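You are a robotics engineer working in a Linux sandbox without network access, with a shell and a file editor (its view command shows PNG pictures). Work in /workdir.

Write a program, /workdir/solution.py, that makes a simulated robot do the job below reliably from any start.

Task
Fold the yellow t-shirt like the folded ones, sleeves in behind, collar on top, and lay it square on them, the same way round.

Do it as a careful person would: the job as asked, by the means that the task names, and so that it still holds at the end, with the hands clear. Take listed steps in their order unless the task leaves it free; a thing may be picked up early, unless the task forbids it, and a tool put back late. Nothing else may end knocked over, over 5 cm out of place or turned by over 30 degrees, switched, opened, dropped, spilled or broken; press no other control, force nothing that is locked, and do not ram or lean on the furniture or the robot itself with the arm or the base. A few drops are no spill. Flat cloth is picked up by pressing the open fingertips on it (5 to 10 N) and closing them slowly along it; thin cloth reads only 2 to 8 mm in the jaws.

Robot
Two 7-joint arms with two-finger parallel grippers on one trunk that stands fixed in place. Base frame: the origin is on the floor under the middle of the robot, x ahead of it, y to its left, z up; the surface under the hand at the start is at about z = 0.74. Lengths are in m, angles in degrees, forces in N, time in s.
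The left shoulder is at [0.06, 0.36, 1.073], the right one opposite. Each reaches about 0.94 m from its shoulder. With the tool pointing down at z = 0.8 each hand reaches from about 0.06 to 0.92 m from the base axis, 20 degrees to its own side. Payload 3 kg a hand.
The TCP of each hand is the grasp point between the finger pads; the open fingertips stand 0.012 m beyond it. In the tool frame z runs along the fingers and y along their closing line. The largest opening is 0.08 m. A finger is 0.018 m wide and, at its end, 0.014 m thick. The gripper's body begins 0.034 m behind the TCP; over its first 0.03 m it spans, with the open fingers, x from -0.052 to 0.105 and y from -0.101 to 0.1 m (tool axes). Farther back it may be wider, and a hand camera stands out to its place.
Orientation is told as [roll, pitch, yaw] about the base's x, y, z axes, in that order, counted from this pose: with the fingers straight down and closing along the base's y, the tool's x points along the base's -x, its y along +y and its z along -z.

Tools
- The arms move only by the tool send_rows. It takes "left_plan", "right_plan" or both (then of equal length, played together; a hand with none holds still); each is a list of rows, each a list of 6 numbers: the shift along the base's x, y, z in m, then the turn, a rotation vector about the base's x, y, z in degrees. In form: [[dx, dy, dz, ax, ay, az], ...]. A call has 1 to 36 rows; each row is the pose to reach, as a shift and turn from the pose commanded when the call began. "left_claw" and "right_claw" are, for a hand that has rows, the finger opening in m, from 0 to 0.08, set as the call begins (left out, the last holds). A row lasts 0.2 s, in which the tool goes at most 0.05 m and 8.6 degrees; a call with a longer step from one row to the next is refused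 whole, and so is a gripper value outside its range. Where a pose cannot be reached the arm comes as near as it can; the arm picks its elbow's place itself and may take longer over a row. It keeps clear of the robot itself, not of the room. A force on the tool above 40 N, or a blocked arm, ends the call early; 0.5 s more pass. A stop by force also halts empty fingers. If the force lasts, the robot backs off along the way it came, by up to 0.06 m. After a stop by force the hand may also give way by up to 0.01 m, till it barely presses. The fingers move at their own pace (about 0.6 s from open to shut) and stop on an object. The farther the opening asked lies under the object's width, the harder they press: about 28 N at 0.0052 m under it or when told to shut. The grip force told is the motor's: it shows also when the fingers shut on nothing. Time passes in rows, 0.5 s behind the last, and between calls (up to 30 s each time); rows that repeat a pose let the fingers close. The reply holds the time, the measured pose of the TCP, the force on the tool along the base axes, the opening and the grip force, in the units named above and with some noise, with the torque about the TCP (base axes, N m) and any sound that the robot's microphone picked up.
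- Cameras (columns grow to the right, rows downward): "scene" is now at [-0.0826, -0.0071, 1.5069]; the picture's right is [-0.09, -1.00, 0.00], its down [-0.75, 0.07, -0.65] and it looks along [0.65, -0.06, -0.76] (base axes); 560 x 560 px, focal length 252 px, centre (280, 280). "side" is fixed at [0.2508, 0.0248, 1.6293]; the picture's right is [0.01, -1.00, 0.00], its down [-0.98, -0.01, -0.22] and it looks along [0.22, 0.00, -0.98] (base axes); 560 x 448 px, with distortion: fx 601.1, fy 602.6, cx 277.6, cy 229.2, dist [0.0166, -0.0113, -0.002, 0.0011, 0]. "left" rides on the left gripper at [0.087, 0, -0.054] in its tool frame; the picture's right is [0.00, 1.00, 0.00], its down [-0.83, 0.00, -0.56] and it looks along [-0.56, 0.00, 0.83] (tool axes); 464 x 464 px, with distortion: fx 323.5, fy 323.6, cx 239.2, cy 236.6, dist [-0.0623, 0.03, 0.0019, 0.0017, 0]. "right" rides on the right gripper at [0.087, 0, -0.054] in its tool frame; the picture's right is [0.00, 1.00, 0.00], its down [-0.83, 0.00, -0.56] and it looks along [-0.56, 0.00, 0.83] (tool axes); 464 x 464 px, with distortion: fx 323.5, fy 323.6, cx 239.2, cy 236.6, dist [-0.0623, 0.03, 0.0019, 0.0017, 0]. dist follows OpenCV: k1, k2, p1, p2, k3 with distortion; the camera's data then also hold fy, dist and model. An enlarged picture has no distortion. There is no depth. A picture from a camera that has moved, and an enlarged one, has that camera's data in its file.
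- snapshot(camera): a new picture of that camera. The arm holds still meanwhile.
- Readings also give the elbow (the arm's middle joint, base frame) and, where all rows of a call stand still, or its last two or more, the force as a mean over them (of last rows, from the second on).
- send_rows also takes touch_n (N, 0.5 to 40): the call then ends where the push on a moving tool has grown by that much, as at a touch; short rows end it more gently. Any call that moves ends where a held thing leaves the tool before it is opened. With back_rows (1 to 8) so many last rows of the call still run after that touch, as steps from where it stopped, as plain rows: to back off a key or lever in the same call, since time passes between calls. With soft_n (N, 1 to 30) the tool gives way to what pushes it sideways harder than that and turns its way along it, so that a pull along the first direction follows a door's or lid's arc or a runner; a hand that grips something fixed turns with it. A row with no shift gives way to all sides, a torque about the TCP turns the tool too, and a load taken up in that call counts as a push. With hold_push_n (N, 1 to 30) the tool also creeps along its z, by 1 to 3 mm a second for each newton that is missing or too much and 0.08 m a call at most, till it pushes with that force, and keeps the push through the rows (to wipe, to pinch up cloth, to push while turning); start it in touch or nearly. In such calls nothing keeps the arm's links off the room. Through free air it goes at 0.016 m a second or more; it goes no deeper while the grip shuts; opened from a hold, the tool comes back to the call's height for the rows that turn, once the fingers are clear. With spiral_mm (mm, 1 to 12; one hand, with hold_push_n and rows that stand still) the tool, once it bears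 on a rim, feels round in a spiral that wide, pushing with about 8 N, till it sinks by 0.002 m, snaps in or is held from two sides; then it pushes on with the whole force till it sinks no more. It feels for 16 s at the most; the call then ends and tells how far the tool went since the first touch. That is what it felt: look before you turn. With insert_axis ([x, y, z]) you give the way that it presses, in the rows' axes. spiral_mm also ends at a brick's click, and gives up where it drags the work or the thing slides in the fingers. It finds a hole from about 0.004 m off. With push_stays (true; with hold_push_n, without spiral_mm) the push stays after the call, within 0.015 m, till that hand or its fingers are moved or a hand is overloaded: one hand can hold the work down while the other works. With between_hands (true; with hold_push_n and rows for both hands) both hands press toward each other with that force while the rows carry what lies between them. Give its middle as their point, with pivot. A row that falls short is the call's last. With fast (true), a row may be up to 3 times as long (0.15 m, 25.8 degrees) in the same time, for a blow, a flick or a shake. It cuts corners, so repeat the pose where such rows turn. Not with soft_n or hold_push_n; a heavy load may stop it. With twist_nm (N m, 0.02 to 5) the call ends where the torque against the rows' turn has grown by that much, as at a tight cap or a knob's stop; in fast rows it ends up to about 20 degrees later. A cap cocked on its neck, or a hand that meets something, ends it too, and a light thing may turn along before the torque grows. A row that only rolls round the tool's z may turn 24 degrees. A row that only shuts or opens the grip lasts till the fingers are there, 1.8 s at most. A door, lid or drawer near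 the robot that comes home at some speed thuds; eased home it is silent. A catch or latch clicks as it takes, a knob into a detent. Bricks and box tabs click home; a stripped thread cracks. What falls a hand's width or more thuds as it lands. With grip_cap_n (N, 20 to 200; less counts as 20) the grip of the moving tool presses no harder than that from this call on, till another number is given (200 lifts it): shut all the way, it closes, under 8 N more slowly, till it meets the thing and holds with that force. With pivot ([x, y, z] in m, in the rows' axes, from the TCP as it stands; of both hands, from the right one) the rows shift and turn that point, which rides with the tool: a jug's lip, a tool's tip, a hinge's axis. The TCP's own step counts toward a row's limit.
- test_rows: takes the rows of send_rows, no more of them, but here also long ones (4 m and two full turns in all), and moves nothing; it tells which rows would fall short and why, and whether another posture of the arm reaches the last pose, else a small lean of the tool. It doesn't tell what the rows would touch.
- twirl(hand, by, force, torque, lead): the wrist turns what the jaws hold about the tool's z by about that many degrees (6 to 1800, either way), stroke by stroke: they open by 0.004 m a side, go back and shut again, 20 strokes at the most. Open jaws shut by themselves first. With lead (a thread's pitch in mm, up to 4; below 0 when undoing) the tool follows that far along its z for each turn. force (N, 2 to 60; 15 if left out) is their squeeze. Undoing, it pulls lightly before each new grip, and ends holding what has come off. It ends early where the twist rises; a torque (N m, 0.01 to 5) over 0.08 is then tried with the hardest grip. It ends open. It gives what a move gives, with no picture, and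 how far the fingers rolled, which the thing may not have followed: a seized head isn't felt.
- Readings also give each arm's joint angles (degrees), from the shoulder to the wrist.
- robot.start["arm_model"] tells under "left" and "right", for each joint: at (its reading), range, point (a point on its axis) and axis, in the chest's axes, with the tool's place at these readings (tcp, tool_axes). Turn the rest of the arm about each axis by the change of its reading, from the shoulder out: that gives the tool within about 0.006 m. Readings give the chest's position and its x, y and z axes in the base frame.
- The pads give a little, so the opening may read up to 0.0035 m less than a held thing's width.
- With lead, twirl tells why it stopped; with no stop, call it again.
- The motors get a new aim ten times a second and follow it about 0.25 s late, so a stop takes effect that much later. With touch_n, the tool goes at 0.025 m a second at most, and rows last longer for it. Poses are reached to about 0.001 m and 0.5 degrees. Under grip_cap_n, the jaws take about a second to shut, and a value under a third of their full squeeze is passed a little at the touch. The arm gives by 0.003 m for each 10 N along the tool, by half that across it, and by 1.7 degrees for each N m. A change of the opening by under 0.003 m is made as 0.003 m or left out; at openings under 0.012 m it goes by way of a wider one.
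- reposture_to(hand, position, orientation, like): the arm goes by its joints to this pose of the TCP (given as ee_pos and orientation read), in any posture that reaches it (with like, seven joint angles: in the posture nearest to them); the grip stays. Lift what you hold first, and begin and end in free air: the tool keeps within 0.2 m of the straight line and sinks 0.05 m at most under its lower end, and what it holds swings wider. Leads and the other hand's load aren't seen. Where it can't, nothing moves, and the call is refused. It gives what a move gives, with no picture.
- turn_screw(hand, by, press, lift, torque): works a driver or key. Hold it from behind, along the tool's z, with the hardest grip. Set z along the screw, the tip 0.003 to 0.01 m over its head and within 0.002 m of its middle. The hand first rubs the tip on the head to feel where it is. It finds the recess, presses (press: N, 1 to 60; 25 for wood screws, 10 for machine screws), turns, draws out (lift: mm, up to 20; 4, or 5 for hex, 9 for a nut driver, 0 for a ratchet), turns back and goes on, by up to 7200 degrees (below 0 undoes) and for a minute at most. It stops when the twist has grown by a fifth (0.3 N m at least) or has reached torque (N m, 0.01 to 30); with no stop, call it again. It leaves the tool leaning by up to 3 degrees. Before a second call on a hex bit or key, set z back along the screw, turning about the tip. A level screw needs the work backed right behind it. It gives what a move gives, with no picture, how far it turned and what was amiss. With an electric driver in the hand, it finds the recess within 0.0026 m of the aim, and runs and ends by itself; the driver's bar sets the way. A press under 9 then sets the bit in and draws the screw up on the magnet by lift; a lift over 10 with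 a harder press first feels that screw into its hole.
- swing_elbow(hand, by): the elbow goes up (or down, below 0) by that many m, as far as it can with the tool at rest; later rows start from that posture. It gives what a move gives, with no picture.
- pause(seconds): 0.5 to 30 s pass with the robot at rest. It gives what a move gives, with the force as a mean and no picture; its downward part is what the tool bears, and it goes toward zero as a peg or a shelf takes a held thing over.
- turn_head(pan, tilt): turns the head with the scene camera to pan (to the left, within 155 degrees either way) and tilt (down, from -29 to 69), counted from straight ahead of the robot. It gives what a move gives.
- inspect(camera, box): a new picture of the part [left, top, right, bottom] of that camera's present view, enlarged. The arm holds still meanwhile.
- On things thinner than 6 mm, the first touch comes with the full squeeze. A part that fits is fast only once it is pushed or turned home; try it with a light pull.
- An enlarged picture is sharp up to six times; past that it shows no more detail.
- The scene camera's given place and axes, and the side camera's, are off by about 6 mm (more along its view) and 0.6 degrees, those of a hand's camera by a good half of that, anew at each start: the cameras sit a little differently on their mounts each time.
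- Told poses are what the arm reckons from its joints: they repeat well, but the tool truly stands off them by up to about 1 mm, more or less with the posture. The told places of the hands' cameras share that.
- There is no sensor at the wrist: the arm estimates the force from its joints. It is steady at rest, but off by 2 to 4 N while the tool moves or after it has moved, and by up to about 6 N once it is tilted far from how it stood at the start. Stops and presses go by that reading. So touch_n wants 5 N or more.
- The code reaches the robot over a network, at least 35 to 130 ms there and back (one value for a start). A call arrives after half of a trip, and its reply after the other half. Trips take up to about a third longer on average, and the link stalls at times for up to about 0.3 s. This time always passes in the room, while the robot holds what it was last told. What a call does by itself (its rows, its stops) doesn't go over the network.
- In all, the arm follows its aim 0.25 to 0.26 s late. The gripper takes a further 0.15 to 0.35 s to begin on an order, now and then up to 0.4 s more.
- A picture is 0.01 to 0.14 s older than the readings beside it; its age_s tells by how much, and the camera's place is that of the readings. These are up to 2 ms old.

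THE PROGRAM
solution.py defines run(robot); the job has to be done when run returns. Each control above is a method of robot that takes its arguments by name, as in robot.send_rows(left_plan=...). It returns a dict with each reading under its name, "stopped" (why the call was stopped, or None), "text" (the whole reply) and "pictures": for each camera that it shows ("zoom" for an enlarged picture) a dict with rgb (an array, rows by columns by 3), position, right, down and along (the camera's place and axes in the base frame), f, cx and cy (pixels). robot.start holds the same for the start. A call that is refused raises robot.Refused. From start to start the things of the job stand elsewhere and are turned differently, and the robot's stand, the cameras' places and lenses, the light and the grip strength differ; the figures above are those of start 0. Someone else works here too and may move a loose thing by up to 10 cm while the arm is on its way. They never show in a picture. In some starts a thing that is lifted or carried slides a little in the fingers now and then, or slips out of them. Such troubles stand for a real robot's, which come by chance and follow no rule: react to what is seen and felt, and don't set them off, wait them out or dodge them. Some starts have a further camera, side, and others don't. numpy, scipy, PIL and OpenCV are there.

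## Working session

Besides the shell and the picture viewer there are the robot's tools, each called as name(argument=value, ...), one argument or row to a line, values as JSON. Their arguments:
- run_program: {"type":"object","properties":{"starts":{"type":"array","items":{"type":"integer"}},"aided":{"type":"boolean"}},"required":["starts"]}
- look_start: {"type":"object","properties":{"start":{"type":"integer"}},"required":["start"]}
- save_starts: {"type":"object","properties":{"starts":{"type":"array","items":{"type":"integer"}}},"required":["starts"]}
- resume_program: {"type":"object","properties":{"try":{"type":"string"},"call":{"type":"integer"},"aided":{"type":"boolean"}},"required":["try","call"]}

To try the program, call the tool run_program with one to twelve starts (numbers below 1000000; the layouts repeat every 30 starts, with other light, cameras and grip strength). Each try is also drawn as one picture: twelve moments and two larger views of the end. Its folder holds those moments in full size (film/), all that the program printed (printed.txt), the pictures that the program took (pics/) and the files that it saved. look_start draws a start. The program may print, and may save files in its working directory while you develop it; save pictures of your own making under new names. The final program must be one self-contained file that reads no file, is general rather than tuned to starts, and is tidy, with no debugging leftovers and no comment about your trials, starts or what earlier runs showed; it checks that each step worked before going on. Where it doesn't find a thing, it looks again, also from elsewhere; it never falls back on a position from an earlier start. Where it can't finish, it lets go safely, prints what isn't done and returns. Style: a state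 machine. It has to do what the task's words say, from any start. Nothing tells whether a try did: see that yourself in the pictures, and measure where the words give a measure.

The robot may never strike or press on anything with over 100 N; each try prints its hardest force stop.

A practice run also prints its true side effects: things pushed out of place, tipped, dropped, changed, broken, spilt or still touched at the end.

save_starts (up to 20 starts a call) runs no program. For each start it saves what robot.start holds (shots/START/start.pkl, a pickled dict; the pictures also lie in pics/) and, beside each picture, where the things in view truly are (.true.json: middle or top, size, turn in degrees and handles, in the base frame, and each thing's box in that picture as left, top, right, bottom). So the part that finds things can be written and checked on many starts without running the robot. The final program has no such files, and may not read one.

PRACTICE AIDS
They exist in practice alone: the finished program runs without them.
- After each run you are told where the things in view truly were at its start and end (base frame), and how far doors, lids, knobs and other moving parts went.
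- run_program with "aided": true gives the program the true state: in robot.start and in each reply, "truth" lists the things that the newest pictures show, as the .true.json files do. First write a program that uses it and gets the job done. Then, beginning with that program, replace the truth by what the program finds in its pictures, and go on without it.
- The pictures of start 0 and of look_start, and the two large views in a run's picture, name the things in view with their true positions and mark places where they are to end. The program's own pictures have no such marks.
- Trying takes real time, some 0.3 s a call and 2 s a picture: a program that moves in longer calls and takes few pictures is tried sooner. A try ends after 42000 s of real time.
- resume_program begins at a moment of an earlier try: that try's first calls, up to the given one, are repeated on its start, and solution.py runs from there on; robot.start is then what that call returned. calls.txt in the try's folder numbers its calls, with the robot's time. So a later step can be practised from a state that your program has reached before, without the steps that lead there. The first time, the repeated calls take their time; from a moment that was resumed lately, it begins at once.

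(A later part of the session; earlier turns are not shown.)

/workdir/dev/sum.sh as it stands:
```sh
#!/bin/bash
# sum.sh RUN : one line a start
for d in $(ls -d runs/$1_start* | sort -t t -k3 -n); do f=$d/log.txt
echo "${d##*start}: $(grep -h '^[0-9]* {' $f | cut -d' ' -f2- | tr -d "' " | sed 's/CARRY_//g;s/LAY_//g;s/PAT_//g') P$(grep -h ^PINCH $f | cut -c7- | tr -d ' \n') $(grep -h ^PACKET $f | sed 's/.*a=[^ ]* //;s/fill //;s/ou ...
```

```bash
cd /workdir; cat dev/core.py dev/pile.py
```

```text
"""Fold the yellow t-shirt and lay it square on the pile of folded ones."""

from collections import Counter

import cv2
import numpy as np
from scipy import ndimage
from scipy.spatial import cKDTree
from scipy.spatial.transform import Rotation

HANDS = ("left", "right")
SIDE = {"left": 1, "right": -1}
PARK = {"left": (0.53, 0.30, 1.03), "right": (0.53, -0.30, 1.03)}
SHOULDER = {"left": (0.06, 0.36), "right": (0.06, -0.36)}
REACH = 0.81                    # of a hand on the table, level from its shoulder
WORK_X, WORK_Y = (0.15, 1.0), (-0.95, 0.65)
TABLE = 0.74                    # height of the table top
TIP = 0.012                     # the fingertips stand this far beyond the TCP
CLOTH = 0.004                   # top of the flat shirt over the table

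PRESS = 7.0                     # push of the open fingertips on cloth to be pinched, N
PAT = 12.0                      # push that flattens the folded shirt, N
SIDE_BITE = 0.031               # finger openings for a side, a shoulder and the folded shirt
SHOULDER_BITE = 0.034
CARRY_BITE = 0.07
OVERHANG = 0.02                 # the collar is laid this far beyond the hem
TOLERANCE = 0.025               # allowed difference from the pile's size and edges
STICKING_OUT = 0.015            # allowed for anything beyond the folded shirt's rectangle
MOST_VISITS = 8                 # of any one state


class Trouble(Exception):
    """A step did not work."""


# ---------------------------------------------------------------- geometry

def heading(angle):
    return np.array([np.cos(np.radians(angle)), np.sin(np.radians(angle))])


def bearing(vector):
    return float(np.degrees(np.arctan2(vector[1], vector[0])))


def wrap(angle):
    return (angle + 180.0) % 360.0 - 180.0


class Frame:
    """Axes on the table: u toward a garment's collar, v to the left of that."""

    def __init__(self, origin=(0.0, 0.0), angle=0.0):
        self.origin, self.angle = np.array(origin, float), float(angle)
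        self.axes = np.array([heading(angle), heading(angle + 90)])

    def world(self, uv):
        return self.origin + np.asarray(uv, float) @ self.axes

    def local(self, xy):
        return (np.asarray(xy, float) - self.origin) @ self.axes.T

    def moved(self, uv=(0.0, 0.0), turn=0.0):
        return Frame(self.world(uv), self.angle + turn)


def pose(xy, z, yaw=0.0, lean=0.0, toward=0.0):
    """TCP pose: turned by yaw, the fingertips leaning toward a compass direction."""
    axis = np.append(heading(toward - 90), 0.0)
    turn = Rotation.from_rotvec(np.radians(lean) * axis) * Rotation.from_euler("z", yaw, degrees=True)
    return np.array([xy[0], xy[1], z], float), turn


def view_pose(xy, z, yaw):
    """The hand pose that puts its camera at this place, looking down past the fingers."""
    return pose(np.asarray(xy) + 0.059 * heading(yaw), z - 0.084, yaw, 23, yaw + 180)


def area_and_middle(outline):
    m = cv2.moments((outline * 1000).astype(np.float32))
    return m["m00"] / 1e6, np.array([m["m10"], m["m01"]]) / m["m00"] / 1000


def hull(outline):
    """The convex hull of an outline, as closely spaced points."""
    corners = cv2.convexHull(outline.astype(np.float32))[:, 0].astype(float)
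    return np.vstack([np.linspace(a, b, 2 + int(np.linalg.norm(b - a) / 0.001))
                      for a, b in zip(corners, np.roll(corners, -1, 0))])


def band(points, axis, low, high):
    """The points whose coordinate on this axis lies between two bounds."""
    low, high = sorted((low, high))
    chosen = points[(points[:, axis] >= low) & (points[:, axis] <= high)]
    if len(chosen) < 4:
        raise Trouble("the cloth's outline is not as expected")
    return chosen


def edge(points, axis, sign, low, high):
    """Place of an outline's edge on one side of an axis, averaged over a stretch of the other."""
    cuts = np.linspace(low, high, max(2, int(abs(high - low) / 0.01) + 1))
    return sign * float(np.median([(sign * band(points, 1 - axis, a, b)[:, axis]).max()
                                   for a, b in zip(cuts, cuts[1:])]))


class Grid:
    """A raster over a level plane, along the axes of a frame."""

    def __init__(self, frame, u_range, v_range, step):
        self.frame, self.step = frame, step
        self.corner = np.array([u_range[0], v_range[0]])
        u, v = np.meshgrid(np.arange(*u_range, step), np.arange(*v_range, step), indexing="ij")
        self.xy = frame.world(np.dstack([u, v]))

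    def fill(self, outline):
        cells = (self.frame.local(outline) - self.corner) / self.step
        mask = np.zeros(self.xy.shape[:2], np.uint8)
        cv2.fillPoly(mask, [np.round(cells[:, ::-1] * 16).astype(np.int32)], 1, shift=4)
        return mask > 0

    def outline(self, mask):
        contours, _ = cv2.findContours(mask.astype(np.uint8), cv2.RETR_EXTERNAL, cv2.CHAIN_APPROX_NONE)
        cells = max(contours, key=cv2.contourArea)[:, 0, ::-1]
        return self.frame.world(self.corner + cells * self.step)


def overlap(first, second):
    """Shared part of the area that two outlines cover."""
    both = np.vstack([first, second])
    low, high = both.min(0) - 0.01, both.max(0) + 0.01
    grid = Grid(Frame(), (low[0], high[0]), (low[1], high[1]), 0.004)
    a, b = grid.fill(first), grid.fill(second)
    return (a & b).sum() / max((a | b).sum(), 1)


def snap_to(points, outline, frame):
    """Refine a frame so that model points given in it lie on an outline."""
    tree = cKDTree(outline)
    for reach in np.geomspace(0.03, 0.004, 40):
        placed = frame.world(points)
        distance, index = tree.query(placed)
        weight = 1 / (1 + (distance / reach) ** 2) ** 2
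        mean_model = np.average(points, 0, weight)
        mean_seen = np.average(outline[index], 0, weight)
        a, b = (points - mean_model) * weight[:, None], outline[index] - mean_seen
        angle = bearing([(a * b).sum(), (a[:, 0] * b[:, 1] - a[:, 1] * b[:, 0]).sum()])
        frame = Frame(mean_seen, angle).moved(-mean_model)
    return frame


def lay_over(model, outline, angles):
    """The frame, among these angles, in which a model outline best covers a seen one."""
    middle_model, middle_seen = area_and_middle(model)[1], area_and_middle(outline)[1]
    frames = [Frame(middle_seen, angle).moved(-middle_model) for angle in angles]
    return max(frames, key=lambda frame: overlap(frame.world(model), outline))


# ---------------------------------------------------------------- pictures

def project(picture, points):
    offset = np.asarray(points, float) - picture["position"]
    depth = np.maximum(offset @ picture["along"], 1e-3)
    x, y = offset @ picture["right"] / depth, offset @ picture["down"] / depth
    if picture.get("dist") is not None:
        k1, k2, p1, p2, k3 = picture["dist"]
        x, y = np.clip(x, -1.5, 1.5), np.clip(y, -1.5, 1.5)
        r = x * x + y * y
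        gain = 1 + r * (k1 + r * (k2 + r * k3))
        x, y = (x * gain + 2 * p1 * x * y + p2 * (r + 2 * x * x),
                y * gain + p1 * (r + 2 * y * y) + 2 * p2 * x * y)
    return picture["cx"] + picture["f"] * x, picture["cy"] + picture.get("fy", picture["f"]) * y


def top_view(picture, grid, z):
    """The picture redrawn on a grid at height z, and where it shows that plane."""
    col, row = project(picture, np.dstack([grid.xy, np.full(grid.xy.shape[:2], z)]))
    rows, cols = picture["rgb"].shape[:2]
    seen = (col >= 1) & (col < cols - 2) & (row >= 1) & (row < picture.get("last_row", rows - 2))
    smooth = cv2.GaussianBlur(picture["rgb"].astype(np.float32), (0, 0), 0.8)
    col, row = (np.clip(a, -2, 4000).astype(np.float32) for a in (col, row))
    return cv2.remap(smooth, col, row, cv2.INTER_LINEAR), seen


def yellowness(rgb):
    return (np.minimum(rgb[..., 0], rgb[..., 1]) - rgb[..., 2]) / (rgb[..., :2].max(-1) + 2)


def blue_share(rgb):
    return (rgb[..., 2] + 0.5) / (rgb.sum(-1) + 2)


def yellow_mask(rgb, seen):
    """Where the yellow cloth is; the limit lies between its own hue and the wood's."""
    hue = yellowness(rgb)
    sure = seen & (hue > 0.36)
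    if sure.sum() < 50:
        return np.zeros_like(seen)
    cloth = np.median(hue[sure])
    around = seen & (hue < cloth - 0.13) & (hue > 0.05)
    wood = np.median(hue[around]) if around.sum() > 50 else cloth - 0.22
    return ndimage.binary_opening(seen & (hue > 0.58 * cloth + 0.42 * wood), iterations=2)


def largest(mask):
    labels, count = ndimage.label(mask)
    if count == 0:
        return mask
    return ndimage.binary_fill_holes(labels == 1 + np.argmax(np.bincount(labels.ravel())[1:]))


def yellow_outline(picture, z, step=0.002):
    """Outline of the shirt in the base frame, or None where it is not wholly in view."""
    grid = Grid(Frame(), WORK_X, WORK_Y, step)
    rgb, seen = top_view(picture, grid, z)
    mask = largest(ndimage.binary_closing(yellow_mask(rgb, seen), iterations=2))
    if mask.sum() * step ** 2 < 0.015 or (ndimage.binary_dilation(mask, iterations=2) & ~seen).any():
        return None
    return grid.outline(mask)


def fingertip_pixel(picture, gap):
    """The pixel midway between the near edges of the two fingertips, or None."""
    rgb = cv2.GaussianBlur(picture["rgb"].astype(np.float32), (0, 0), 1.2)
    reach = picture["f"] * (gap / 2 + 0.022) / 0.098
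    top, left = int(picture["cy"] + 0.17 * picture["f"]), int(picture["cx"] - reach)
    part = rgb[top:top + int(0.23 * picture["f"]), max(left, 0):int(picture["cx"] + reach)]
    share = blue_share(part)
    behind, fingers = np.percentile(share[:6], 90), np.percentile(share[-12:], 85)
    if fingers - behind < 0.035:
        return None
    labels, count = ndimage.label(ndimage.binary_opening(share > (behind + fingers) / 2, iterations=2))
    tips = []
    for label in 1 + np.argsort(np.bincount(labels.ravel())[1:])[::-1][:2]:
        rows, cols = np.nonzero(labels == label)
        tip = np.percentile(rows, 2)
        tips.append((cols[(rows > tip + 3) & (rows < tip + 14)].mean() if len(rows) > 500 else np.nan, tip))
    if count < 2 or np.isnan(tips).any():
        return None
    apart = abs(tips[0][0] - tips[1][0]) * 0.098 / picture["f"]
    if abs(tips[0][1] - tips[1][1]) > 5 or abs(apart - gap - 0.013) > 0.007:
        return None
    return np.mean(tips, 0) + [max(left, 0), top]


def shift_between(outline, picture, xy, z, folded):
    """How far the cloth around a point lies off an outline, and how well the two then agree.

    A folded shirt shows its print, so it is taken as the convex hull of its yellow parts.
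    """
    step, reach, half = 0.001, 0.045, 0.115 if folded else 0.075
    near = Grid(Frame(xy), (-half, half), (-half, half), step)
    wide = Grid(Frame(xy), (-half - reach, half + reach), (-half - reach, half + reach), step)
    rgb, seen = top_view(picture, near, z)
    cloth = yellow_mask(rgb, seen)
    if folded and cloth.any():
        cloth = near.fill(hull(near.xy[cloth]))
    seen &= cloth | ~ndimage.binary_dilation(yellowness(rgb) < 0.04, iterations=6)
    shown = np.where(cloth, 1.0, -1.0) * seen
    expected = np.where(wide.fill(outline), 1.0, -1.0)
    score = cv2.matchTemplate(expected.astype(np.float32), shown.astype(np.float32), cv2.TM_CCORR)
    score /= max(seen.sum(), 1)
    shifts = reach - step * np.moveaxis(np.indices(score.shape), 0, -1)
    best = np.unravel_index(np.argmax(score - 10 * (shifts ** 2).sum(-1)), score.shape)
    return shifts[best], (1 + float(score[best])) / 2


def track(before, frame, after, z):
    """Where the folded shirt that one picture shows at a frame lies in a later one, or None."""
    step, reach, half = 0.002, 0.12, np.array([0.13, 0.11])
    wide = Grid(frame, *zip(-half - reach, half + reach), step)
    scene, found = top_view(after, wide, z)[0], []
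    for turn in range(-36, 37, 2):
        pattern = top_view(before, Grid(frame.moved(turn=-turn), *zip(-half, half), step), z)[0]
        _, score, _, cell = cv2.minMaxLoc(cv2.matchTemplate(scene, pattern, cv2.TM_CCOEFF_NORMED))
        found.append((score, frame.moved(step * np.array(cell[::-1]) - reach, turn)))
    score, frame = max(found, key=lambda match: match[0])
    return frame if score > 0.6 else None


# ---------------------------------------------------------------- the robot

class Rig:
    """The robot's arms and cameras, in base-frame poses."""

    def __init__(self, robot):
        self.robot, self.now = robot, robot.start
        self.upright = {hand: list(robot.start[hand + "_joint angles"]) for hand in HANDS}
        self.lens_shifts = {hand: [] for hand in HANDS}
        self.head = None

    def place(self, hand):
        return np.array(self.now[hand + "_ee_pos"], float)

    def turn(self, hand):
        return Rotation.from_euler("xyz", self.now[hand + "_orientation"], degrees=True)

    def gap(self, hand):
        return self.now[hand + "_finger_gap"]

    def grip(self, hand):
        return self.now[hand + "_grip_force"]

    def holds(self, hand):
        return 0.0009 < self.gap(hand) < 0.02 and self.grip(hand) > 3

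    def raised(self, hand, by):
        return self.place(hand) + [0, 0, by], self.turn(hand)

    def steps(self, paths, stride):
        """Cut paths of equally many poses into rows that the hands play together."""
        at = {hand: (self.place(hand), self.turn(hand)) for hand in paths}
        steps = []
        for goals in zip(*paths.values()):
            legs = {hand: (goal[0] - at[hand][0], (goal[1] * at[hand][1].inv()).as_rotvec())
                    for hand, goal in zip(paths, goals)}
            count = int(np.ceil(max(max(np.linalg.norm(shift) / stride, np.degrees(np.linalg.norm(turn)) / 7.5, 1)
                                    for shift, turn in legs.values())))
            steps += [{hand: (at[hand][0] + shift * part, Rotation.from_rotvec(turn * part) * at[hand][1])
                       for hand, (shift, turn) in legs.items()} for part in np.arange(1, count + 1) / count]
            at = dict(zip(paths, goals))
        return steps

    def plans(self, steps):
        return {hand + "_plan": [[*map(float, step[hand][0] - self.place(hand)),
                                  *map(float, (step[hand][1] * self.turn(hand).inv()).as_rotvec(degrees=True))]
                                 for step in steps] for hand in steps[0]}

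    def follow(self, paths, stride=0.045, claws=None, within=0.008):
        """Move along paths; tells whether the hands got to their ends."""
        steps = self.steps(paths, stride)
        extra = {hand + "_claw": float(gap) for hand, gap in (claws or {}).items()}
        for first in range(0, len(steps), 36):
            part = steps[first:first + 36]
            self.now = self.robot.send_rows(**self.plans(part), **extra)
            extra = {}
            if self.now["stopped"] or any(np.linalg.norm(self.place(hand) - part[-1][hand][0]) > within
                                          for hand in paths):
                return False
        return True

    def go(self, goals, stride=0.045, claws=None):
        if not self.follow({hand: [goal] for hand, goal in goals.items()}, stride, claws):
            raise Trouble("a hand did not get where it was sent")

    def stay(self, hands, rows, claw=None, **options):
        for hand in hands:
            options[hand + "_plan"] = [[0.0] * 6] * rows
            if claw is not None:
                options[hand + "_claw"] = float(claw)
        self.now = self.robot.send_rows(**options)

    def travel(self, hand, goal):
        """Take an empty hand to a pose in free air, with its elbow upright."""
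        try:
            self.now = self.robot.reposture_to(hand=hand, position=goal[0].tolist(), like=self.upright[hand],
                                               orientation=goal[1].as_euler("xyz", degrees=True).tolist())
        except self.robot.Refused:
            self.follow({hand: [goal]})

    def park(self, hands=HANDS):
        """Hands up and apart, so that the head camera sees the table."""
        for hand in hands:
            if np.linalg.norm(self.place(hand) - PARK[hand]) > 0.01 or self.turn(hand).magnitude() > 0.05:
                self.travel(hand, pose(PARK[hand][:2], PARK[hand][2]))

    def look_down(self, xy, z, yaw):
        """The right hand's picture of the table from a place above it."""
        self.travel("right", view_pose(xy, z, yaw))
        return self.hand_picture("right", calibrate=True)

    def hand_picture(self, hand, calibrate=False):
        """A hand camera's picture, its place corrected by where it shows the fingertips."""
        picture = dict(self.robot.snapshot(camera=hand)["pictures"][hand])
        for key in ("position", "right", "down", "along"):
            picture[key] = np.array(picture[key], float)
        tips = self.place(hand) + self.turn(hand).apply([-0.009, 0.0, -TIP])
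        expected = np.array(project(picture, tips))
        found = fingertip_pixel(picture, self.gap(hand)) if calibrate else None
        if found is not None:
            self.lens_shifts[hand].append((expected - found) * ((tips - picture["position"]) @ picture["along"])
                                          / picture["f"])
        if self.lens_shifts[hand]:
            right, down = np.median(self.lens_shifts[hand], 0)
            picture["position"] = picture["position"] + right * picture["right"] + down * picture["down"]
        picture["last_row"] = expected[1] - 24
        return picture

    def head_picture(self, pan=None):
        """The head camera's picture, after a turn of the head where a pan is given."""
        if pan is not None:
            self.now = self.robot.turn_head(pan=pan, tilt=52)
        self.head = self.robot.snapshot(camera="scene")["pictures"]["scene"]
        return self.head

    def head_zoom(self, around):
        """The head camera's picture, enlarged on an outline and its surroundings."""
        col, row = project(self.head, np.c_[around, np.full(len(around), TABLE)])
        half = max(np.ptp(col), np.ptp(row)) / 2 + 0.14 * self.head["f"]
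        middle = np.array([col.min() + col.max(), row.min() + row.max()]) / 2
        size = np.array(self.head["rgb"].shape[1::-1])
        box = [*np.maximum(middle - half, 0), *np.minimum(middle + half, size)]
        return self.robot.inspect(camera="scene", box=[int(value) for value in box])["pictures"]["zoom"]


# ---------------------------------------------------------------- the shirt

class Shirt:
    """The open shirt's outline and measures, in a frame at the middle of its hem."""

    def __init__(self, outline):
        middle = area_and_middle(outline)[1]

        def symmetry(angle):
            frame = Frame(middle, angle)
            return overlap(outline, frame.world(frame.local(outline) * [1, -1]))

        angle = max(np.arange(-90, 90, 4.0), key=symmetry)
        angle = max(angle + np.arange(-3, 3.1, 0.5), key=symmetry)
        self.symmetry = symmetry(angle)
        points = Frame(middle, angle).local(outline)
        sleeves_ahead = points[np.argmax(np.abs(points[:, 1])), 0] > 0
        frame = Frame(middle, angle if sleeves_ahead else wrap(angle + 180))
        self.frame = frame.moved((edge(frame.local(outline), 0, -1, -0.08, 0.08), 0))
        self.points = points = self.frame.local(outline)
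        self.length = points[:, 0].max()
        self.body = {side: edge(points, 1, side, 0.02, 0.08) for side in (1, -1)}
        self.cuff, self.seam = {}, {}
        for side in (1, -1):
            tip = points[np.argmax(side * points[:, 1])]
            top = band(points[points[:, 0] > tip[0]], 1, tip[1] - side * 0.012, tip[1] - side * 0.08)
            line = np.polyfit(top[:, 1], top[:, 0], 1)
            self.cuff[side] = np.array([np.polyval(line, tip[1]), tip[1]])
            self.seam[side] = heading(bearing([-side * line[0], -side]))

    def is_open(self):
        return (self.symmetry > 0.93 and all(side * (self.cuff[side][1] - self.body[side]) > 0.04
                                             and self.seam[side][0] > 0.1 for side in (1, -1)))

    def silhouette(self, folds):
        """The outline with the sides folded in along the lines v = folds[side]."""
        return np.c_[self.points[:, 0], np.clip(self.points[:, 1], folds.get(-1, -1), folds.get(1, 1))]

    def locate(self, outline, folds):
        """Find the shirt's frame again in a new outline; tells how well the outline fits."""
        model = self.silhouette(folds)
        frame = lay_over(model, outline, self.frame.angle + np.arange(-45, 46, 3))
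        free = (self.points[:, 1] > folds.get(-1, -1) + 0.03) & (self.points[:, 1] < folds.get(1, 1) - 0.03)
        self.frame = snap_to(self.points[free], outline, frame)
        return overlap(self.frame.world(model), outline)


# ---------------------------------------------------------------- folded shirts

def pale_mask(rgb, seen):
    """Where things are paler than the wood, as the top shirt of the pile is."""
    share = blue_share(rgb)
    wooden = seen & (yellowness(rgb) > 0.05) & ~yellow_mask(rgb, seen)
    if wooden.sum() < 50:
        return np.zeros_like(seen)
    wood = np.median(share[wooden])
    pale = seen & (share > wood + 0.035)
    if pale.sum() < 50:
        return pale
    return ndimage.binary_opening(seen & (share > (wood + np.percentile(share[pale], 35)) / 2), iterations=2)


def pale_patches(picture, z, step=0.002):
    """Outlines of the pale patches on the table, each with whether it is wholly in view."""
    grid = Grid(Frame(), (0.2, 0.95), WORK_Y, step)
    rgb, seen = top_view(picture, grid, z)
    seen[[0, -1]] = seen[:, [0, -1]] = False
    labels, count = ndimage.label(ndimage.binary_closing(pale_mask(rgb, seen), iterations=2))
    sizes = np.bincount(labels.ravel()) * step ** 2
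    patches = [ndimage.binary_fill_holes(labels == label) for label in np.argsort(-sizes)
               if label and 0.008 < sizes[label] < 0.09]
    return [(grid.outline(patch), not (ndimage.binary_dilation(patch, iterations=3) & ~seen).any())
            for patch in patches]


class Folded:
    """A folded shirt: its outline, its size and a frame at its middle.

    Its collar is at the end that lies nearest to a given direction, else at the one with the neck's notch.
    """

    def __init__(self, outline, about=None):
        self.outline, rim = outline, hull(outline)
        middle = area_and_middle(rim)[1]
        ends = wrap(cv2.minAreaRect(rim.astype(np.float32))[2] + np.arange(4) * 90.0)
        angle = max(ends, key=lambda end: self.notch(Frame(middle, end)) if about is None else -abs(wrap(end - about)))
        for _ in range(2):
            points = Frame(middle, angle).local(rim)
            near, far = ([edge(points, 1, side, low, low + 0.03) for side in (1, -1)] for low in (-0.075, 0.035))
            left, right = (edge(points, 0, -1, low, low + 0.03) for low in (0.025, -0.055))
            angle += (2 * bearing([0.11, np.mean(far) - np.mean(near)]) + bearing([0.08, right - left])) / 3
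        points = Frame(middle, angle).local(rim)
        back, front = (edge(points, 0, end, -0.04, 0.04) for end in (-1, 1))
        right, left = (edge(points, 1, side, -0.07, 0.07) for side in (-1, 1))
        self.frame = Frame(middle, angle).moved(((back + front) / 2, (left + right) / 2))
        self.length, self.width = front - back, left - right
        self.fill = area_and_middle(rim)[0] / (self.length * self.width)

    def notch(self, frame):
        """How deep the outline is cut in at the middle of the end that a frame points to."""
        return (edge(frame.local(hull(self.outline)), 0, 1, -0.02, 0.02)
                - edge(frame.local(self.outline), 0, 1, -0.02, 0.02))

    def size(self):
        return np.array([self.length, self.width])

    def sticks_out(self):
        """How far the outline goes beyond the shirt's rectangle."""
        return (np.abs(self.frame.local(self.outline)) - self.size() / 2).max()

    def off(self, pile):
        """The widest step between this shirt's edges and a pile's."""
        signs = np.array([(1, 1), (1, -1), (-1, 1), (-1, -1)])
        corners = pile.frame.local(self.frame.world(signs * self.size() / 2))
        return np.abs(corners - signs * pile.size() / 2).max()

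    def shows_front(self, picture, z):
        """Whether the yellow shirt's chest print lies on top, on the half away from the collar."""
        grid = Grid(self.frame, (-0.16, 0.16), (-0.16, 0.16), 0.002)
        rgb, seen = top_view(picture, grid, z)
        inside = ndimage.binary_erosion(grid.fill(hull(self.outline)), iterations=8) & seen
        printed = inside & (yellowness(rgb) < 0.5 * np.median(yellowness(rgb)[inside]))
        return printed.sum() > 0.01 * inside.sum() and self.frame.local(grid.xy[printed])[:, 0].mean() < 0

    def leaves_bare(self, picture, z):
        """Whether a broad strip of the pale shirt below shows beside this one."""
        grid = Grid(self.frame, (-0.16, 0.16), (-0.14, 0.14), 0.002)
        bare = pale_mask(*top_view(picture, grid, z)) & ~grid.fill(hull(self.outline))
        return ndimage.binary_opening(bare, np.ones((12, 12))).any()


def pale_shirts(picture, z, about=None):
    """The pale patches that are wholly in view and shaped like a folded shirt."""
    shirts = []
    for outline, whole in pale_patches(picture, z):
        sides = cv2.minAreaRect(outline.astype(np.float32))[1]
        if whole and min(sides) > 0.15 and area_and_middle(outline)[0] > 0.8 * np.prod(sides):
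            shirts.append(Folded(outline, about))
    return shirts
```

run_program(
  starts=[63,65,68,73,74,76,77,81,84,86,87,89],
  aided=true,
)

```text
start 63: the program ran to its end; ended at 211 s after 117 calls; force stops 0; side effects: none; picture: runs/022_start63/film.png
truly, at the start (base frame, m): yellow t-shirt middle [0.562, -0.081, 0.742], its own corners (two of the hem, then the upper outer ends) [[0.357, -0.28, 0.742], [0.309, 0.05, 0.742], [0.639, 0.185, 0.743], [0.713, -0.314, 0.743]], the middle of its top edge [0.763, -0.051, 0.742], 100% lying open; folded white t-shirt middle [0.558, -0.566, 0.771], turned -108.0 degrees; folded red t-shirt middle [0.567, -0.564, 0.75], turned -110.0 degrees
truly, at the end (base frame, m): yellow t-shirt middle [0.555, -0.557, 0.794], its own corners (two of the hem, then the upper outer ends) [[0.646, -0.586, 0.806], [0.649, -0.614, 0.8], [0.596, -0.507, 0.801], [0.54, -0.508, 0.797]], the middle of its top edge [0.65, -0.579, 0.809], 25% lying open; folded white t-shirt middle [0.558, -0.566, 0.771], turned -108.0 degrees; folded red t-shirt middle [0.567, -0.564, 0.75], turned -110.0 degrees
The shirt lies folded on the pile.

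start 65: the program ran to its end; ended at 189 s after 114 calls; force stops 0; side effects: none; picture: runs/022_start65/film.png
truly, at the start (base frame, m): yellow t-shirt middle [0.508, -0.012, 0.742], its own corners (two of the hem, then the upper outer ends) [[0.256, -0.145, 0.742], [0.301, 0.185, 0.742], [0.656, 0.223, 0.743], [0.588, -0.277, 0.743]], the middle of its top edge [0.709, -0.039, 0.742], 100% lying open; folded white t-shirt middle [0.454, -0.435, 0.771], turned -79.0 degrees; folded red t-shirt middle [0.465, -0.423, 0.75], turned -82.0 degrees
truly, at the end (base frame, m): yellow t-shirt middle [0.43, -0.433, 0.794], its own corners (two of the hem, then the upper outer ends) [[0.517, -0.397, 0.801], [0.522, -0.442, 0.797], [0.455, -0.367, 0.801], [0.403, -0.395, 0.791]], the middle of its top edge [0.522, -0.415, 0.807], 24% lying open; folded white t-shirt middle [0.455, -0.435, 0.771], turned -79.0 degrees; folded red t-shirt middle [0.465, -0.423, 0.75], turned -82.0 degrees
Not done: the folded shirt does not lie square on the pile.

start 68: the program ran to its end; ended at 214 s after 121 calls; force stops 0; side effects: none; picture: runs/022_start68/film.png
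truly, at the start (base frame, m): yellow t-shirt middle [0.536, -0.117, 0.742], its own corners (two of the hem, then the upper outer ends) [[0.329, -0.313, 0.742], [0.284, 0.017, 0.742], [0.616, 0.149, 0.743], [0.684, -0.352, 0.743]], the middle of its top edge [0.737, -0.09, 0.742], 100% lying open; folded white t-shirt middle [0.462, -0.554, 0.771], turned -104.0 degrees; folded red t-shirt middle [0.472, -0.555, 0.75], turned -106.0 degrees
truly, at the end (base frame, m): yellow t-shirt middle [0.447, -0.551, 0.795], its own corners (two of the hem, then the upper outer ends) [[0.531, -0.547, 0.793], [0.535, -0.628, 0.789], [0.445, -0.635, 0.792], [0.445, -0.471, 0.792]], the middle of its top edge [0.547, -0.544, 0.784], 25% lying open; folded white t-shirt middle [0.462, -0.554, 0.771], turned -104.0 degrees; folded red t-shirt middle [0.472, -0.555, 0.75], turned -106.0 degrees
The shirt lies folded on the pile.

start 73: the program ran to its end; ended at 200 s after 116 calls; force stops 0; side effects: none; picture: runs/022_start73/film.png
truly, at the start (base frame, m): yellow t-shirt middle [0.561, -0.004, 0.742], its own corners (two of the hem, then the upper outer ends) [[0.336, -0.179, 0.742], [0.324, 0.154, 0.742], [0.667, 0.253, 0.743], [0.685, -0.252, 0.743]], the middle of its top edge [0.764, 0.004, 0.742], 100% lying open; folded white t-shirt middle [0.448, -0.564, 0.771], turned -67.0 degrees; folded red t-shirt middle [0.455, -0.557, 0.75], turned -69.0 degrees
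truly, at the end (base frame, m): yellow t-shirt middle [0.415, -0.581, 0.794], its own corners (two of the hem, then the upper outer ends) [[0.498, -0.53, 0.797], [0.528, -0.578, 0.798], [0.423, -0.526, 0.806], [0.377, -0.529, 0.791]], the middle of its top edge [0.503, -0.542, 0.808], 25% lying open; folded white t-shirt middle [0.448, -0.564, 0.771], turned -67.0 degrees; folded red t-shirt middle [0.455, -0.557, 0.75], turned -69.0 degrees
Not done: the folded shirt does not lie square on the pile.

start 74: the program ran to its end; ended at 222 s after 119 calls; force stops 0; side effects: none; picture: runs/022_start74/film.png
truly, at the start (base frame, m): yellow t-shirt middle [0.489, -0.097, 0.742], its own corners (two of the hem, then the upper outer ends) [[0.25, -0.252, 0.742], [0.266, 0.08, 0.742], [0.616, 0.149, 0.743], [0.592, -0.355, 0.743]], the middle of its top edge [0.692, -0.107, 0.742], 100% lying open; folded white t-shirt middle [0.441, -0.578, 0.771], turned -105.0 degrees; folded red t-shirt middle [0.451, -0.577, 0.75], turned -108.0 degrees
truly, at the end (base frame, m): yellow t-shirt middle [0.427, -0.573, 0.794], its own corners (two of the hem, then the upper outer ends) [[0.534, -0.567, 0.791], [0.496, -0.622, 0.792], [0.478, -0.553, 0.806], [0.426, -0.492, 0.792]], the middle of its top edge [0.528, -0.604, 0.786], 27% lying open; folded white t-shirt middle [0.441, -0.578, 0.771], turned -105.0 degrees; folded red t-shirt middle [0.451, -0.577, 0.75], turned -108.0 degrees
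The shirt lies folded on the pile.

start 76: the program ran to its end; ended at 207 s after 115 calls; force stops 0; side effects: none; picture: runs/022_start76/film.png
truly, at the start (base frame, m): yellow t-shirt middle [0.528, -0.042, 0.742], its own corners (two of the hem, then the upper outer ends) [[0.332, -0.249, 0.742], [0.269, 0.078, 0.742], [0.593, 0.228, 0.742], [0.688, -0.268, 0.743]], the middle of its top edge [0.727, -0.003, 0.742], 100% lying open; folded white t-shirt middle [0.495, -0.558, 0.771], turned -81.0 degrees; folded red t-shirt middle [0.506, -0.546, 0.75], turned -83.0 degrees
truly, at the end (base frame, m): yellow t-shirt middle [0.447, -0.562, 0.79], its own corners (two of the hem, then the upper outer ends) [[0.544, -0.518, 0.795], [0.543, -0.559, 0.793], [0.473, -0.506, 0.804], [0.417, -0.51, 0.791]], the middle of its top edge [0.542, -0.547, 0.804], 26% lying open; folded white t-shirt middle [0.495, -0.558, 0.771], turned -81.0 degrees; folded red t-shirt middle [0.506, -0.546, 0.75], turned -83.0 degrees
Not done: the folded shirt does not lie square on the pile.

start 77: the program ran to its end; ended at 194 s after 115 calls; force stops 0; side effects: none; picture: runs/022_start77/film.png
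truly, at the start (base frame, m): yellow t-shirt middle [0.532, -0.066, 0.742], its own corners (two of the hem, then the upper outer ends) [[0.311, -0.246, 0.742], [0.291, 0.087, 0.742], [0.63, 0.193, 0.742], [0.662, -0.31, 0.743]], the middle of its top edge [0.735, -0.053, 0.742], 100% lying open; folded white t-shirt middle [0.554, -0.437, 0.771], turned -97.0 degrees; folded red t-shirt middle [0.564, -0.44, 0.75], turned -99.0 degrees
truly, at the end (base frame, m): yellow t-shirt middle [0.556, -0.43, 0.795], its own corners (two of the hem, then the upper outer ends) [[0.636, -0.435, 0.799], [0.676, -0.452, 0.779], [0.582, -0.366, 0.802], [0.537, -0.381, 0.795]], the middle of its top edge [0.651, -0.418, 0.811], 24% lying open; folded white t-shirt middle [0.554, -0.437, 0.771], turned -97.0 degrees; folded red t-shirt middle [0.564, -0.44, 0.75], turned -99.0 degrees
Not done: the folded shirt does not lie square on the pile.

start 81: the program ran to its end; ended at 226 s after 128 calls; force stops 0; side effects: none; picture: runs/022_start81/film.png
truly, at the start (base frame, m): yellow t-shirt middle [0.563, 0.103, 0.742], its own corners (two of the hem, then the upper outer ends) [[0.358, -0.096, 0.742], [0.31, 0.234, 0.742], [0.64, 0.37, 0.743], [0.714, -0.13, 0.743]], the middle of its top edge [0.764, 0.133, 0.742], 100% lying open; folded white t-shirt middle [0.485, -0.323, 0.771], turned -92.0 degrees; folded red t-shirt middle [0.495, -0.321, 0.75], turned -94.0 degrees
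truly, at the end (base frame, m): yellow t-shirt middle [0.48, -0.315, 0.793], its own corners (two of the hem, then the upper outer ends) [[0.576, -0.307, 0.792], [0.586, -0.351, 0.791], [0.509, -0.266, 0.802], [0.456, -0.288, 0.793]], the middle of its top edge [0.585, -0.32, 0.804], 26% lying open; folded white t-shirt middle [0.485, -0.323, 0.771], turned -91.0 degrees; folded red t-shirt middle [0.495, -0.321, 0.75], turned -94.0 degrees
The shirt lies folded on the pile.

start 84: the program ran to its end; ended at 240 s after 134 calls; force stops 0; side effects: none; picture: runs/022_start84/film.png
truly, at the start (base frame, m): yellow t-shirt middle [0.584, 0.066, 0.742], its own corners (two of the hem, then the upper outer ends) [[0.418, -0.166, 0.742], [0.311, 0.149, 0.742], [0.611, 0.342, 0.743], [0.774, -0.136, 0.743]], the middle of its top edge [0.776, 0.132, 0.742], 100% lying open; folded white t-shirt middle [0.488, -0.419, 0.771], turned -115.0 degrees; folded red t-shirt middle [0.497, -0.415, 0.75], turned -118.0 degrees
truly, at the end (base frame, m): yellow t-shirt middle [0.483, -0.406, 0.794], its own corners (two of the hem, then the upper outer ends) [[0.57, -0.433, 0.79], [0.541, -0.465, 0.791], [0.53, -0.375, 0.808], [0.514, -0.341, 0.791]], the middle of its top edge [0.579, -0.441, 0.783], 26% lying open; folded white t-shirt middle [0.488, -0.419, 0.771], turned -115.0 degrees; folded red t-shirt middle [0.497, -0.415, 0.75], turned -118.0 degrees
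The shirt lies folded on the pile.

start 86: the program ran to its end; ended at 203 s after 117 calls; force stops 0; side effects: none; picture: runs/022_start86/film.png
truly, at the start (base frame, m): yellow t-shirt middle [0.556, -0.01, 0.742], its own corners (two of the hem, then the upper outer ends) [[0.388, -0.24, 0.742], [0.284, 0.076, 0.742], [0.584, 0.264, 0.741], [0.743, -0.214, 0.742]], the middle of its top edge [0.749, 0.053, 0.742], 100% lying open; folded white t-shirt middle [0.545, -0.472, 0.771], turned -117.0 degrees; folded red t-shirt middle [0.554, -0.468, 0.75], turned -119.0 degrees
truly, at the end (base frame, m): yellow t-shirt middle [0.535, -0.455, 0.793], its own corners (two of the hem, then the upper outer ends) [[0.632, -0.479, 0.797], [0.6, -0.493, 0.797], [0.585, -0.433, 0.803], [0.551, -0.396, 0.792]], the middle of its top edge [0.629, -0.504, 0.807], 27% lying open; folded white t-shirt middle [0.546, -0.472, 0.771], turned -117.0 degrees; folded red t-shirt middle [0.554, -0.468, 0.75], turned -119.0 degrees
The shirt lies folded on the pile.

start 87: the program ran to its end; ended at 207 s after 115 calls; force stops 0; side effects: none; picture: runs/022_start87/film.png
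truly, at the start (base frame, m): yellow t-shirt middle [0.574, -0.011, 0.742], its own corners (two of the hem, then the upper outer ends) [[0.366, -0.206, 0.742], [0.323, 0.124, 0.742], [0.656, 0.254, 0.743], [0.72, -0.247, 0.743]], the middle of its top edge [0.775, 0.015, 0.742], 100% lying open; folded white t-shirt middle [0.577, -0.48, 0.771], turned -79.0 degrees; folded red t-shirt middle [0.588, -0.468, 0.75], turned -82.0 degrees
truly, at the end (base frame, m): yellow t-shirt middle [0.549, -0.476, 0.793], its own corners (two of the hem, then the upper outer ends) [[0.631, -0.453, 0.796], [0.654, -0.478, 0.794], [0.576, -0.432, 0.803], [0.515, -0.393, 0.791]], the middle of its top edge [0.639, -0.47, 0.801], 26% lying open; folded white t-shirt middle [0.577, -0.48, 0.771], turned -80.0 degrees; folded red t-shirt middle [0.588, -0.468, 0.75], turned -82.0 degrees
Not done: the folded shirt does not lie square on the pile.

start 89: the program ran to its end; ended at 215 s after 119 calls; force stops 0; side effects: none; picture: runs/022_start89/film.png
truly, at the start (base frame, m): yellow t-shirt middle [0.54, -0.05, 0.742], its own corners (two of the hem, then the upper outer ends) [[0.361, -0.272, 0.742], [0.272, 0.049, 0.742], [0.584, 0.224, 0.743], [0.718, -0.263, 0.743]], the middle of its top edge [0.735, 0.004, 0.742], 100% lying open
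truly, at the end (base frame, m): yellow t-shirt middle [0.533, -0.602, 0.793], its own corners (two of the hem, then the upper outer ends) [[0.596, -0.537, 0.8], [0.628, -0.58, 0.792], [0.552, -0.558, 0.802], [0.485, -0.534, 0.792]], the middle of its top edge [0.626, -0.555, 0.786], 28% lying open; folded white t-shirt middle [0.554, -0.597, 0.771], turned -64.0 degrees; folded red t-shirt middle [0.56, -0.592, 0.75], turned -67.0 degrees
The shirt lies folded on the pile.
```

```bash
cd /workdir; dev/sum.sh 022; python3 dev/shots.py 022 6 300 LAID:0,LAID:1,LAID:2
```

```text
63: {} P[4.2,3.2][3.2,3.2][2.8,2.8][6.6] 218x186 0.97 top 0.78 => d=[009 005] a=3.4 206x171 0.96 out 004 off 023 top 836 => d=[009 008] a=4.1 208x181 0.97 out 001 off 023 top 827 => d=[007 008] a=4.4 215x180 0.96 out 001 off 018 top 815 1 
65: {SWEEP:035,SPREAD_FROM:0.02} P[3.5,3.0][3.5,3.2][2.2,2.7][6.7] 219x172 0.97 top 782 => d=[-014 005] a=2.9 200x165 0.97 out 003 off 030 top 827 => d=[-014 007] a=2.8 199x181 0.97 out 003 off 030 top 825 => d=[-015 007] a=2.2 207x181 0.96 out 002 off 027 top 816 
68: {BITE:0.08,SHIFT:-031,SPREAD:3} P[3.1,3.6][3.1,2.6][2.6,2.6][7.9] 229x189 0.98 top 777 => d=[004 001] a=5.6 215x171 0.91 out 011 off 017 top 0.83 => d=[ 001 -002] a=5.1 212x174 0.94 out 011 off 015 top 829 => d=[-003 -002] a=3.7 224x175 0.93 out 009 off 013 top 815 
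73: {BITE:0.08,SHIFT:-028,SWEEP:035} P[4.2,3.2][3.5,3.5][3.5,3.2][9.0] 221x187 0.97 top 778 => d=[-022 -001] a=1.3 197x177 0.93 out 003 off 038 bare 1 top 837 => d=[-021 -001] a=1.1 196x186 0.95 out 001 off 038 bare 1 top 836 => d=[-024 -002] a=2.7 204x189 0.94 out 001 off 039 bare 1 top 815 
74: {BITE:062,SHIFT:-025,SPREAD:8} P[4.3,3.1][3.6,2.9][3.4,2.2][6.5] 230x184 0.97 top 779 => d=[-001 -004] a=-2.8 215x175 0.97 out 002 off 013 top 828 => d=[-001 -003] a=-2.5 217x189 0.96 out 003 off 011 top 825 => d=[-003 -003] a=-2.1 221x190 0.96 out 003 off 011 top 815 
76: {DRAG:0.09,SWEEP:035} P[2.5,3.9][4.0,3.1][2.1,3.2][9.3] 217x179 0.98 top 781 => d=[-033 -001] a=-0.1 200x182 0.97 out 001 off 045 bare 1 top 819 => d=[-032 004] a=1.0 203x189 0.96 out 003 off 044 bare 1 top 815 => d=[-031 004] a=1.2 199x192 0.95 out 005 off 046 bare 1 top 811 
77: {BITE:062,SHIFT:-025,SIDEWAYS:008,SPREAD_FROM:0.05} P[3.4,3.0][2.3,2.1][2.7,2.7][7.4] 213x177 0.99 top 781 => d=[013 005] a=12.7 208x160 0.94 out 009 off 041 bare 1 top 834 => d=[011 008] a=14.0 208x168 0.97 out 005 off 042 top 0.83 => d=[0.01 007] a=14.0 211x172 0.97 out 003 off 040 top 816 
81: {DRAG:0.1,SPREAD_FROM:0.02,SPREAD:3} P[4.0,3.1][3.8,3.4][4.1,5.9][8.3] 215x185 0.96 top 785 => d=[007 004] a=1.2 204x173 0.94 out 005 off 019 top 831 => d=[007 008] a=2.6 208x184 0.96 out 002 off 019 top 828 => d=[006 008] a=3.9 220x187 0.95 out 002 off 019 top 812 
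84: {DRAG:0.09,SPREAD:8} P[3.8,3.1][3.6,2.5][3.4,3.2][4.0,2.5][5.6] 225x184 0.97 top 0.78 => d=[004 009] a=3.2 207x168 0.95 out 007 off 021 top 0.83 => d=[005 007] a=3.1 212x184 0.95 out 002 off 015 top 829 => d=[001 008] a=4.0 222x184 0.96 out 001 off 017 top 817 
86: {BITE:0.08,SHIFT:-031,SPREAD_FROM:0.05} P[2.6,2.9][3.3,2.9][2.6,2.9][9.0] 222x196 0.98 top 777 => d=[-001 007] a=3.1 207x176 0.93 out 004 off 015 top 838 => d=[-001 009] a=3.5 210x183 0.95 out 001 off 016 top 837 => d=[-005 0.01 ] a=2.9 221x185 0.95 out 001 off 017 top 812 
87: {SWEEP:035} P[2.9,3.4][4.0,4.2][2.9,2.7][8.6] 216x185 0.98 top 781 => d=[-017 007] a=0.1 203x173 0.95 out 003 off 028 top 832 => d=[-018 005] a=-0.9 203x186 0.97 out 004 off 030 top 827 => d=[-018 005] a=-0.2 209x188 0.96 out 005 off 026 top 814 
89: {SPREAD:3} P[3.1,3.6][3.4,3.1][3.1,2.9][7.7] 226x199 0.98 top 778 => d=[-004 001] a=-1.4 211x177 0.96 out 007 off 012 top 835 => d=[-003 002] a=-0.2 213x185 0.96 out 006 off 008 top 834 => d=[-006 001] a=0.2 219x193 0.96 out 007 off 008 top 812 
```

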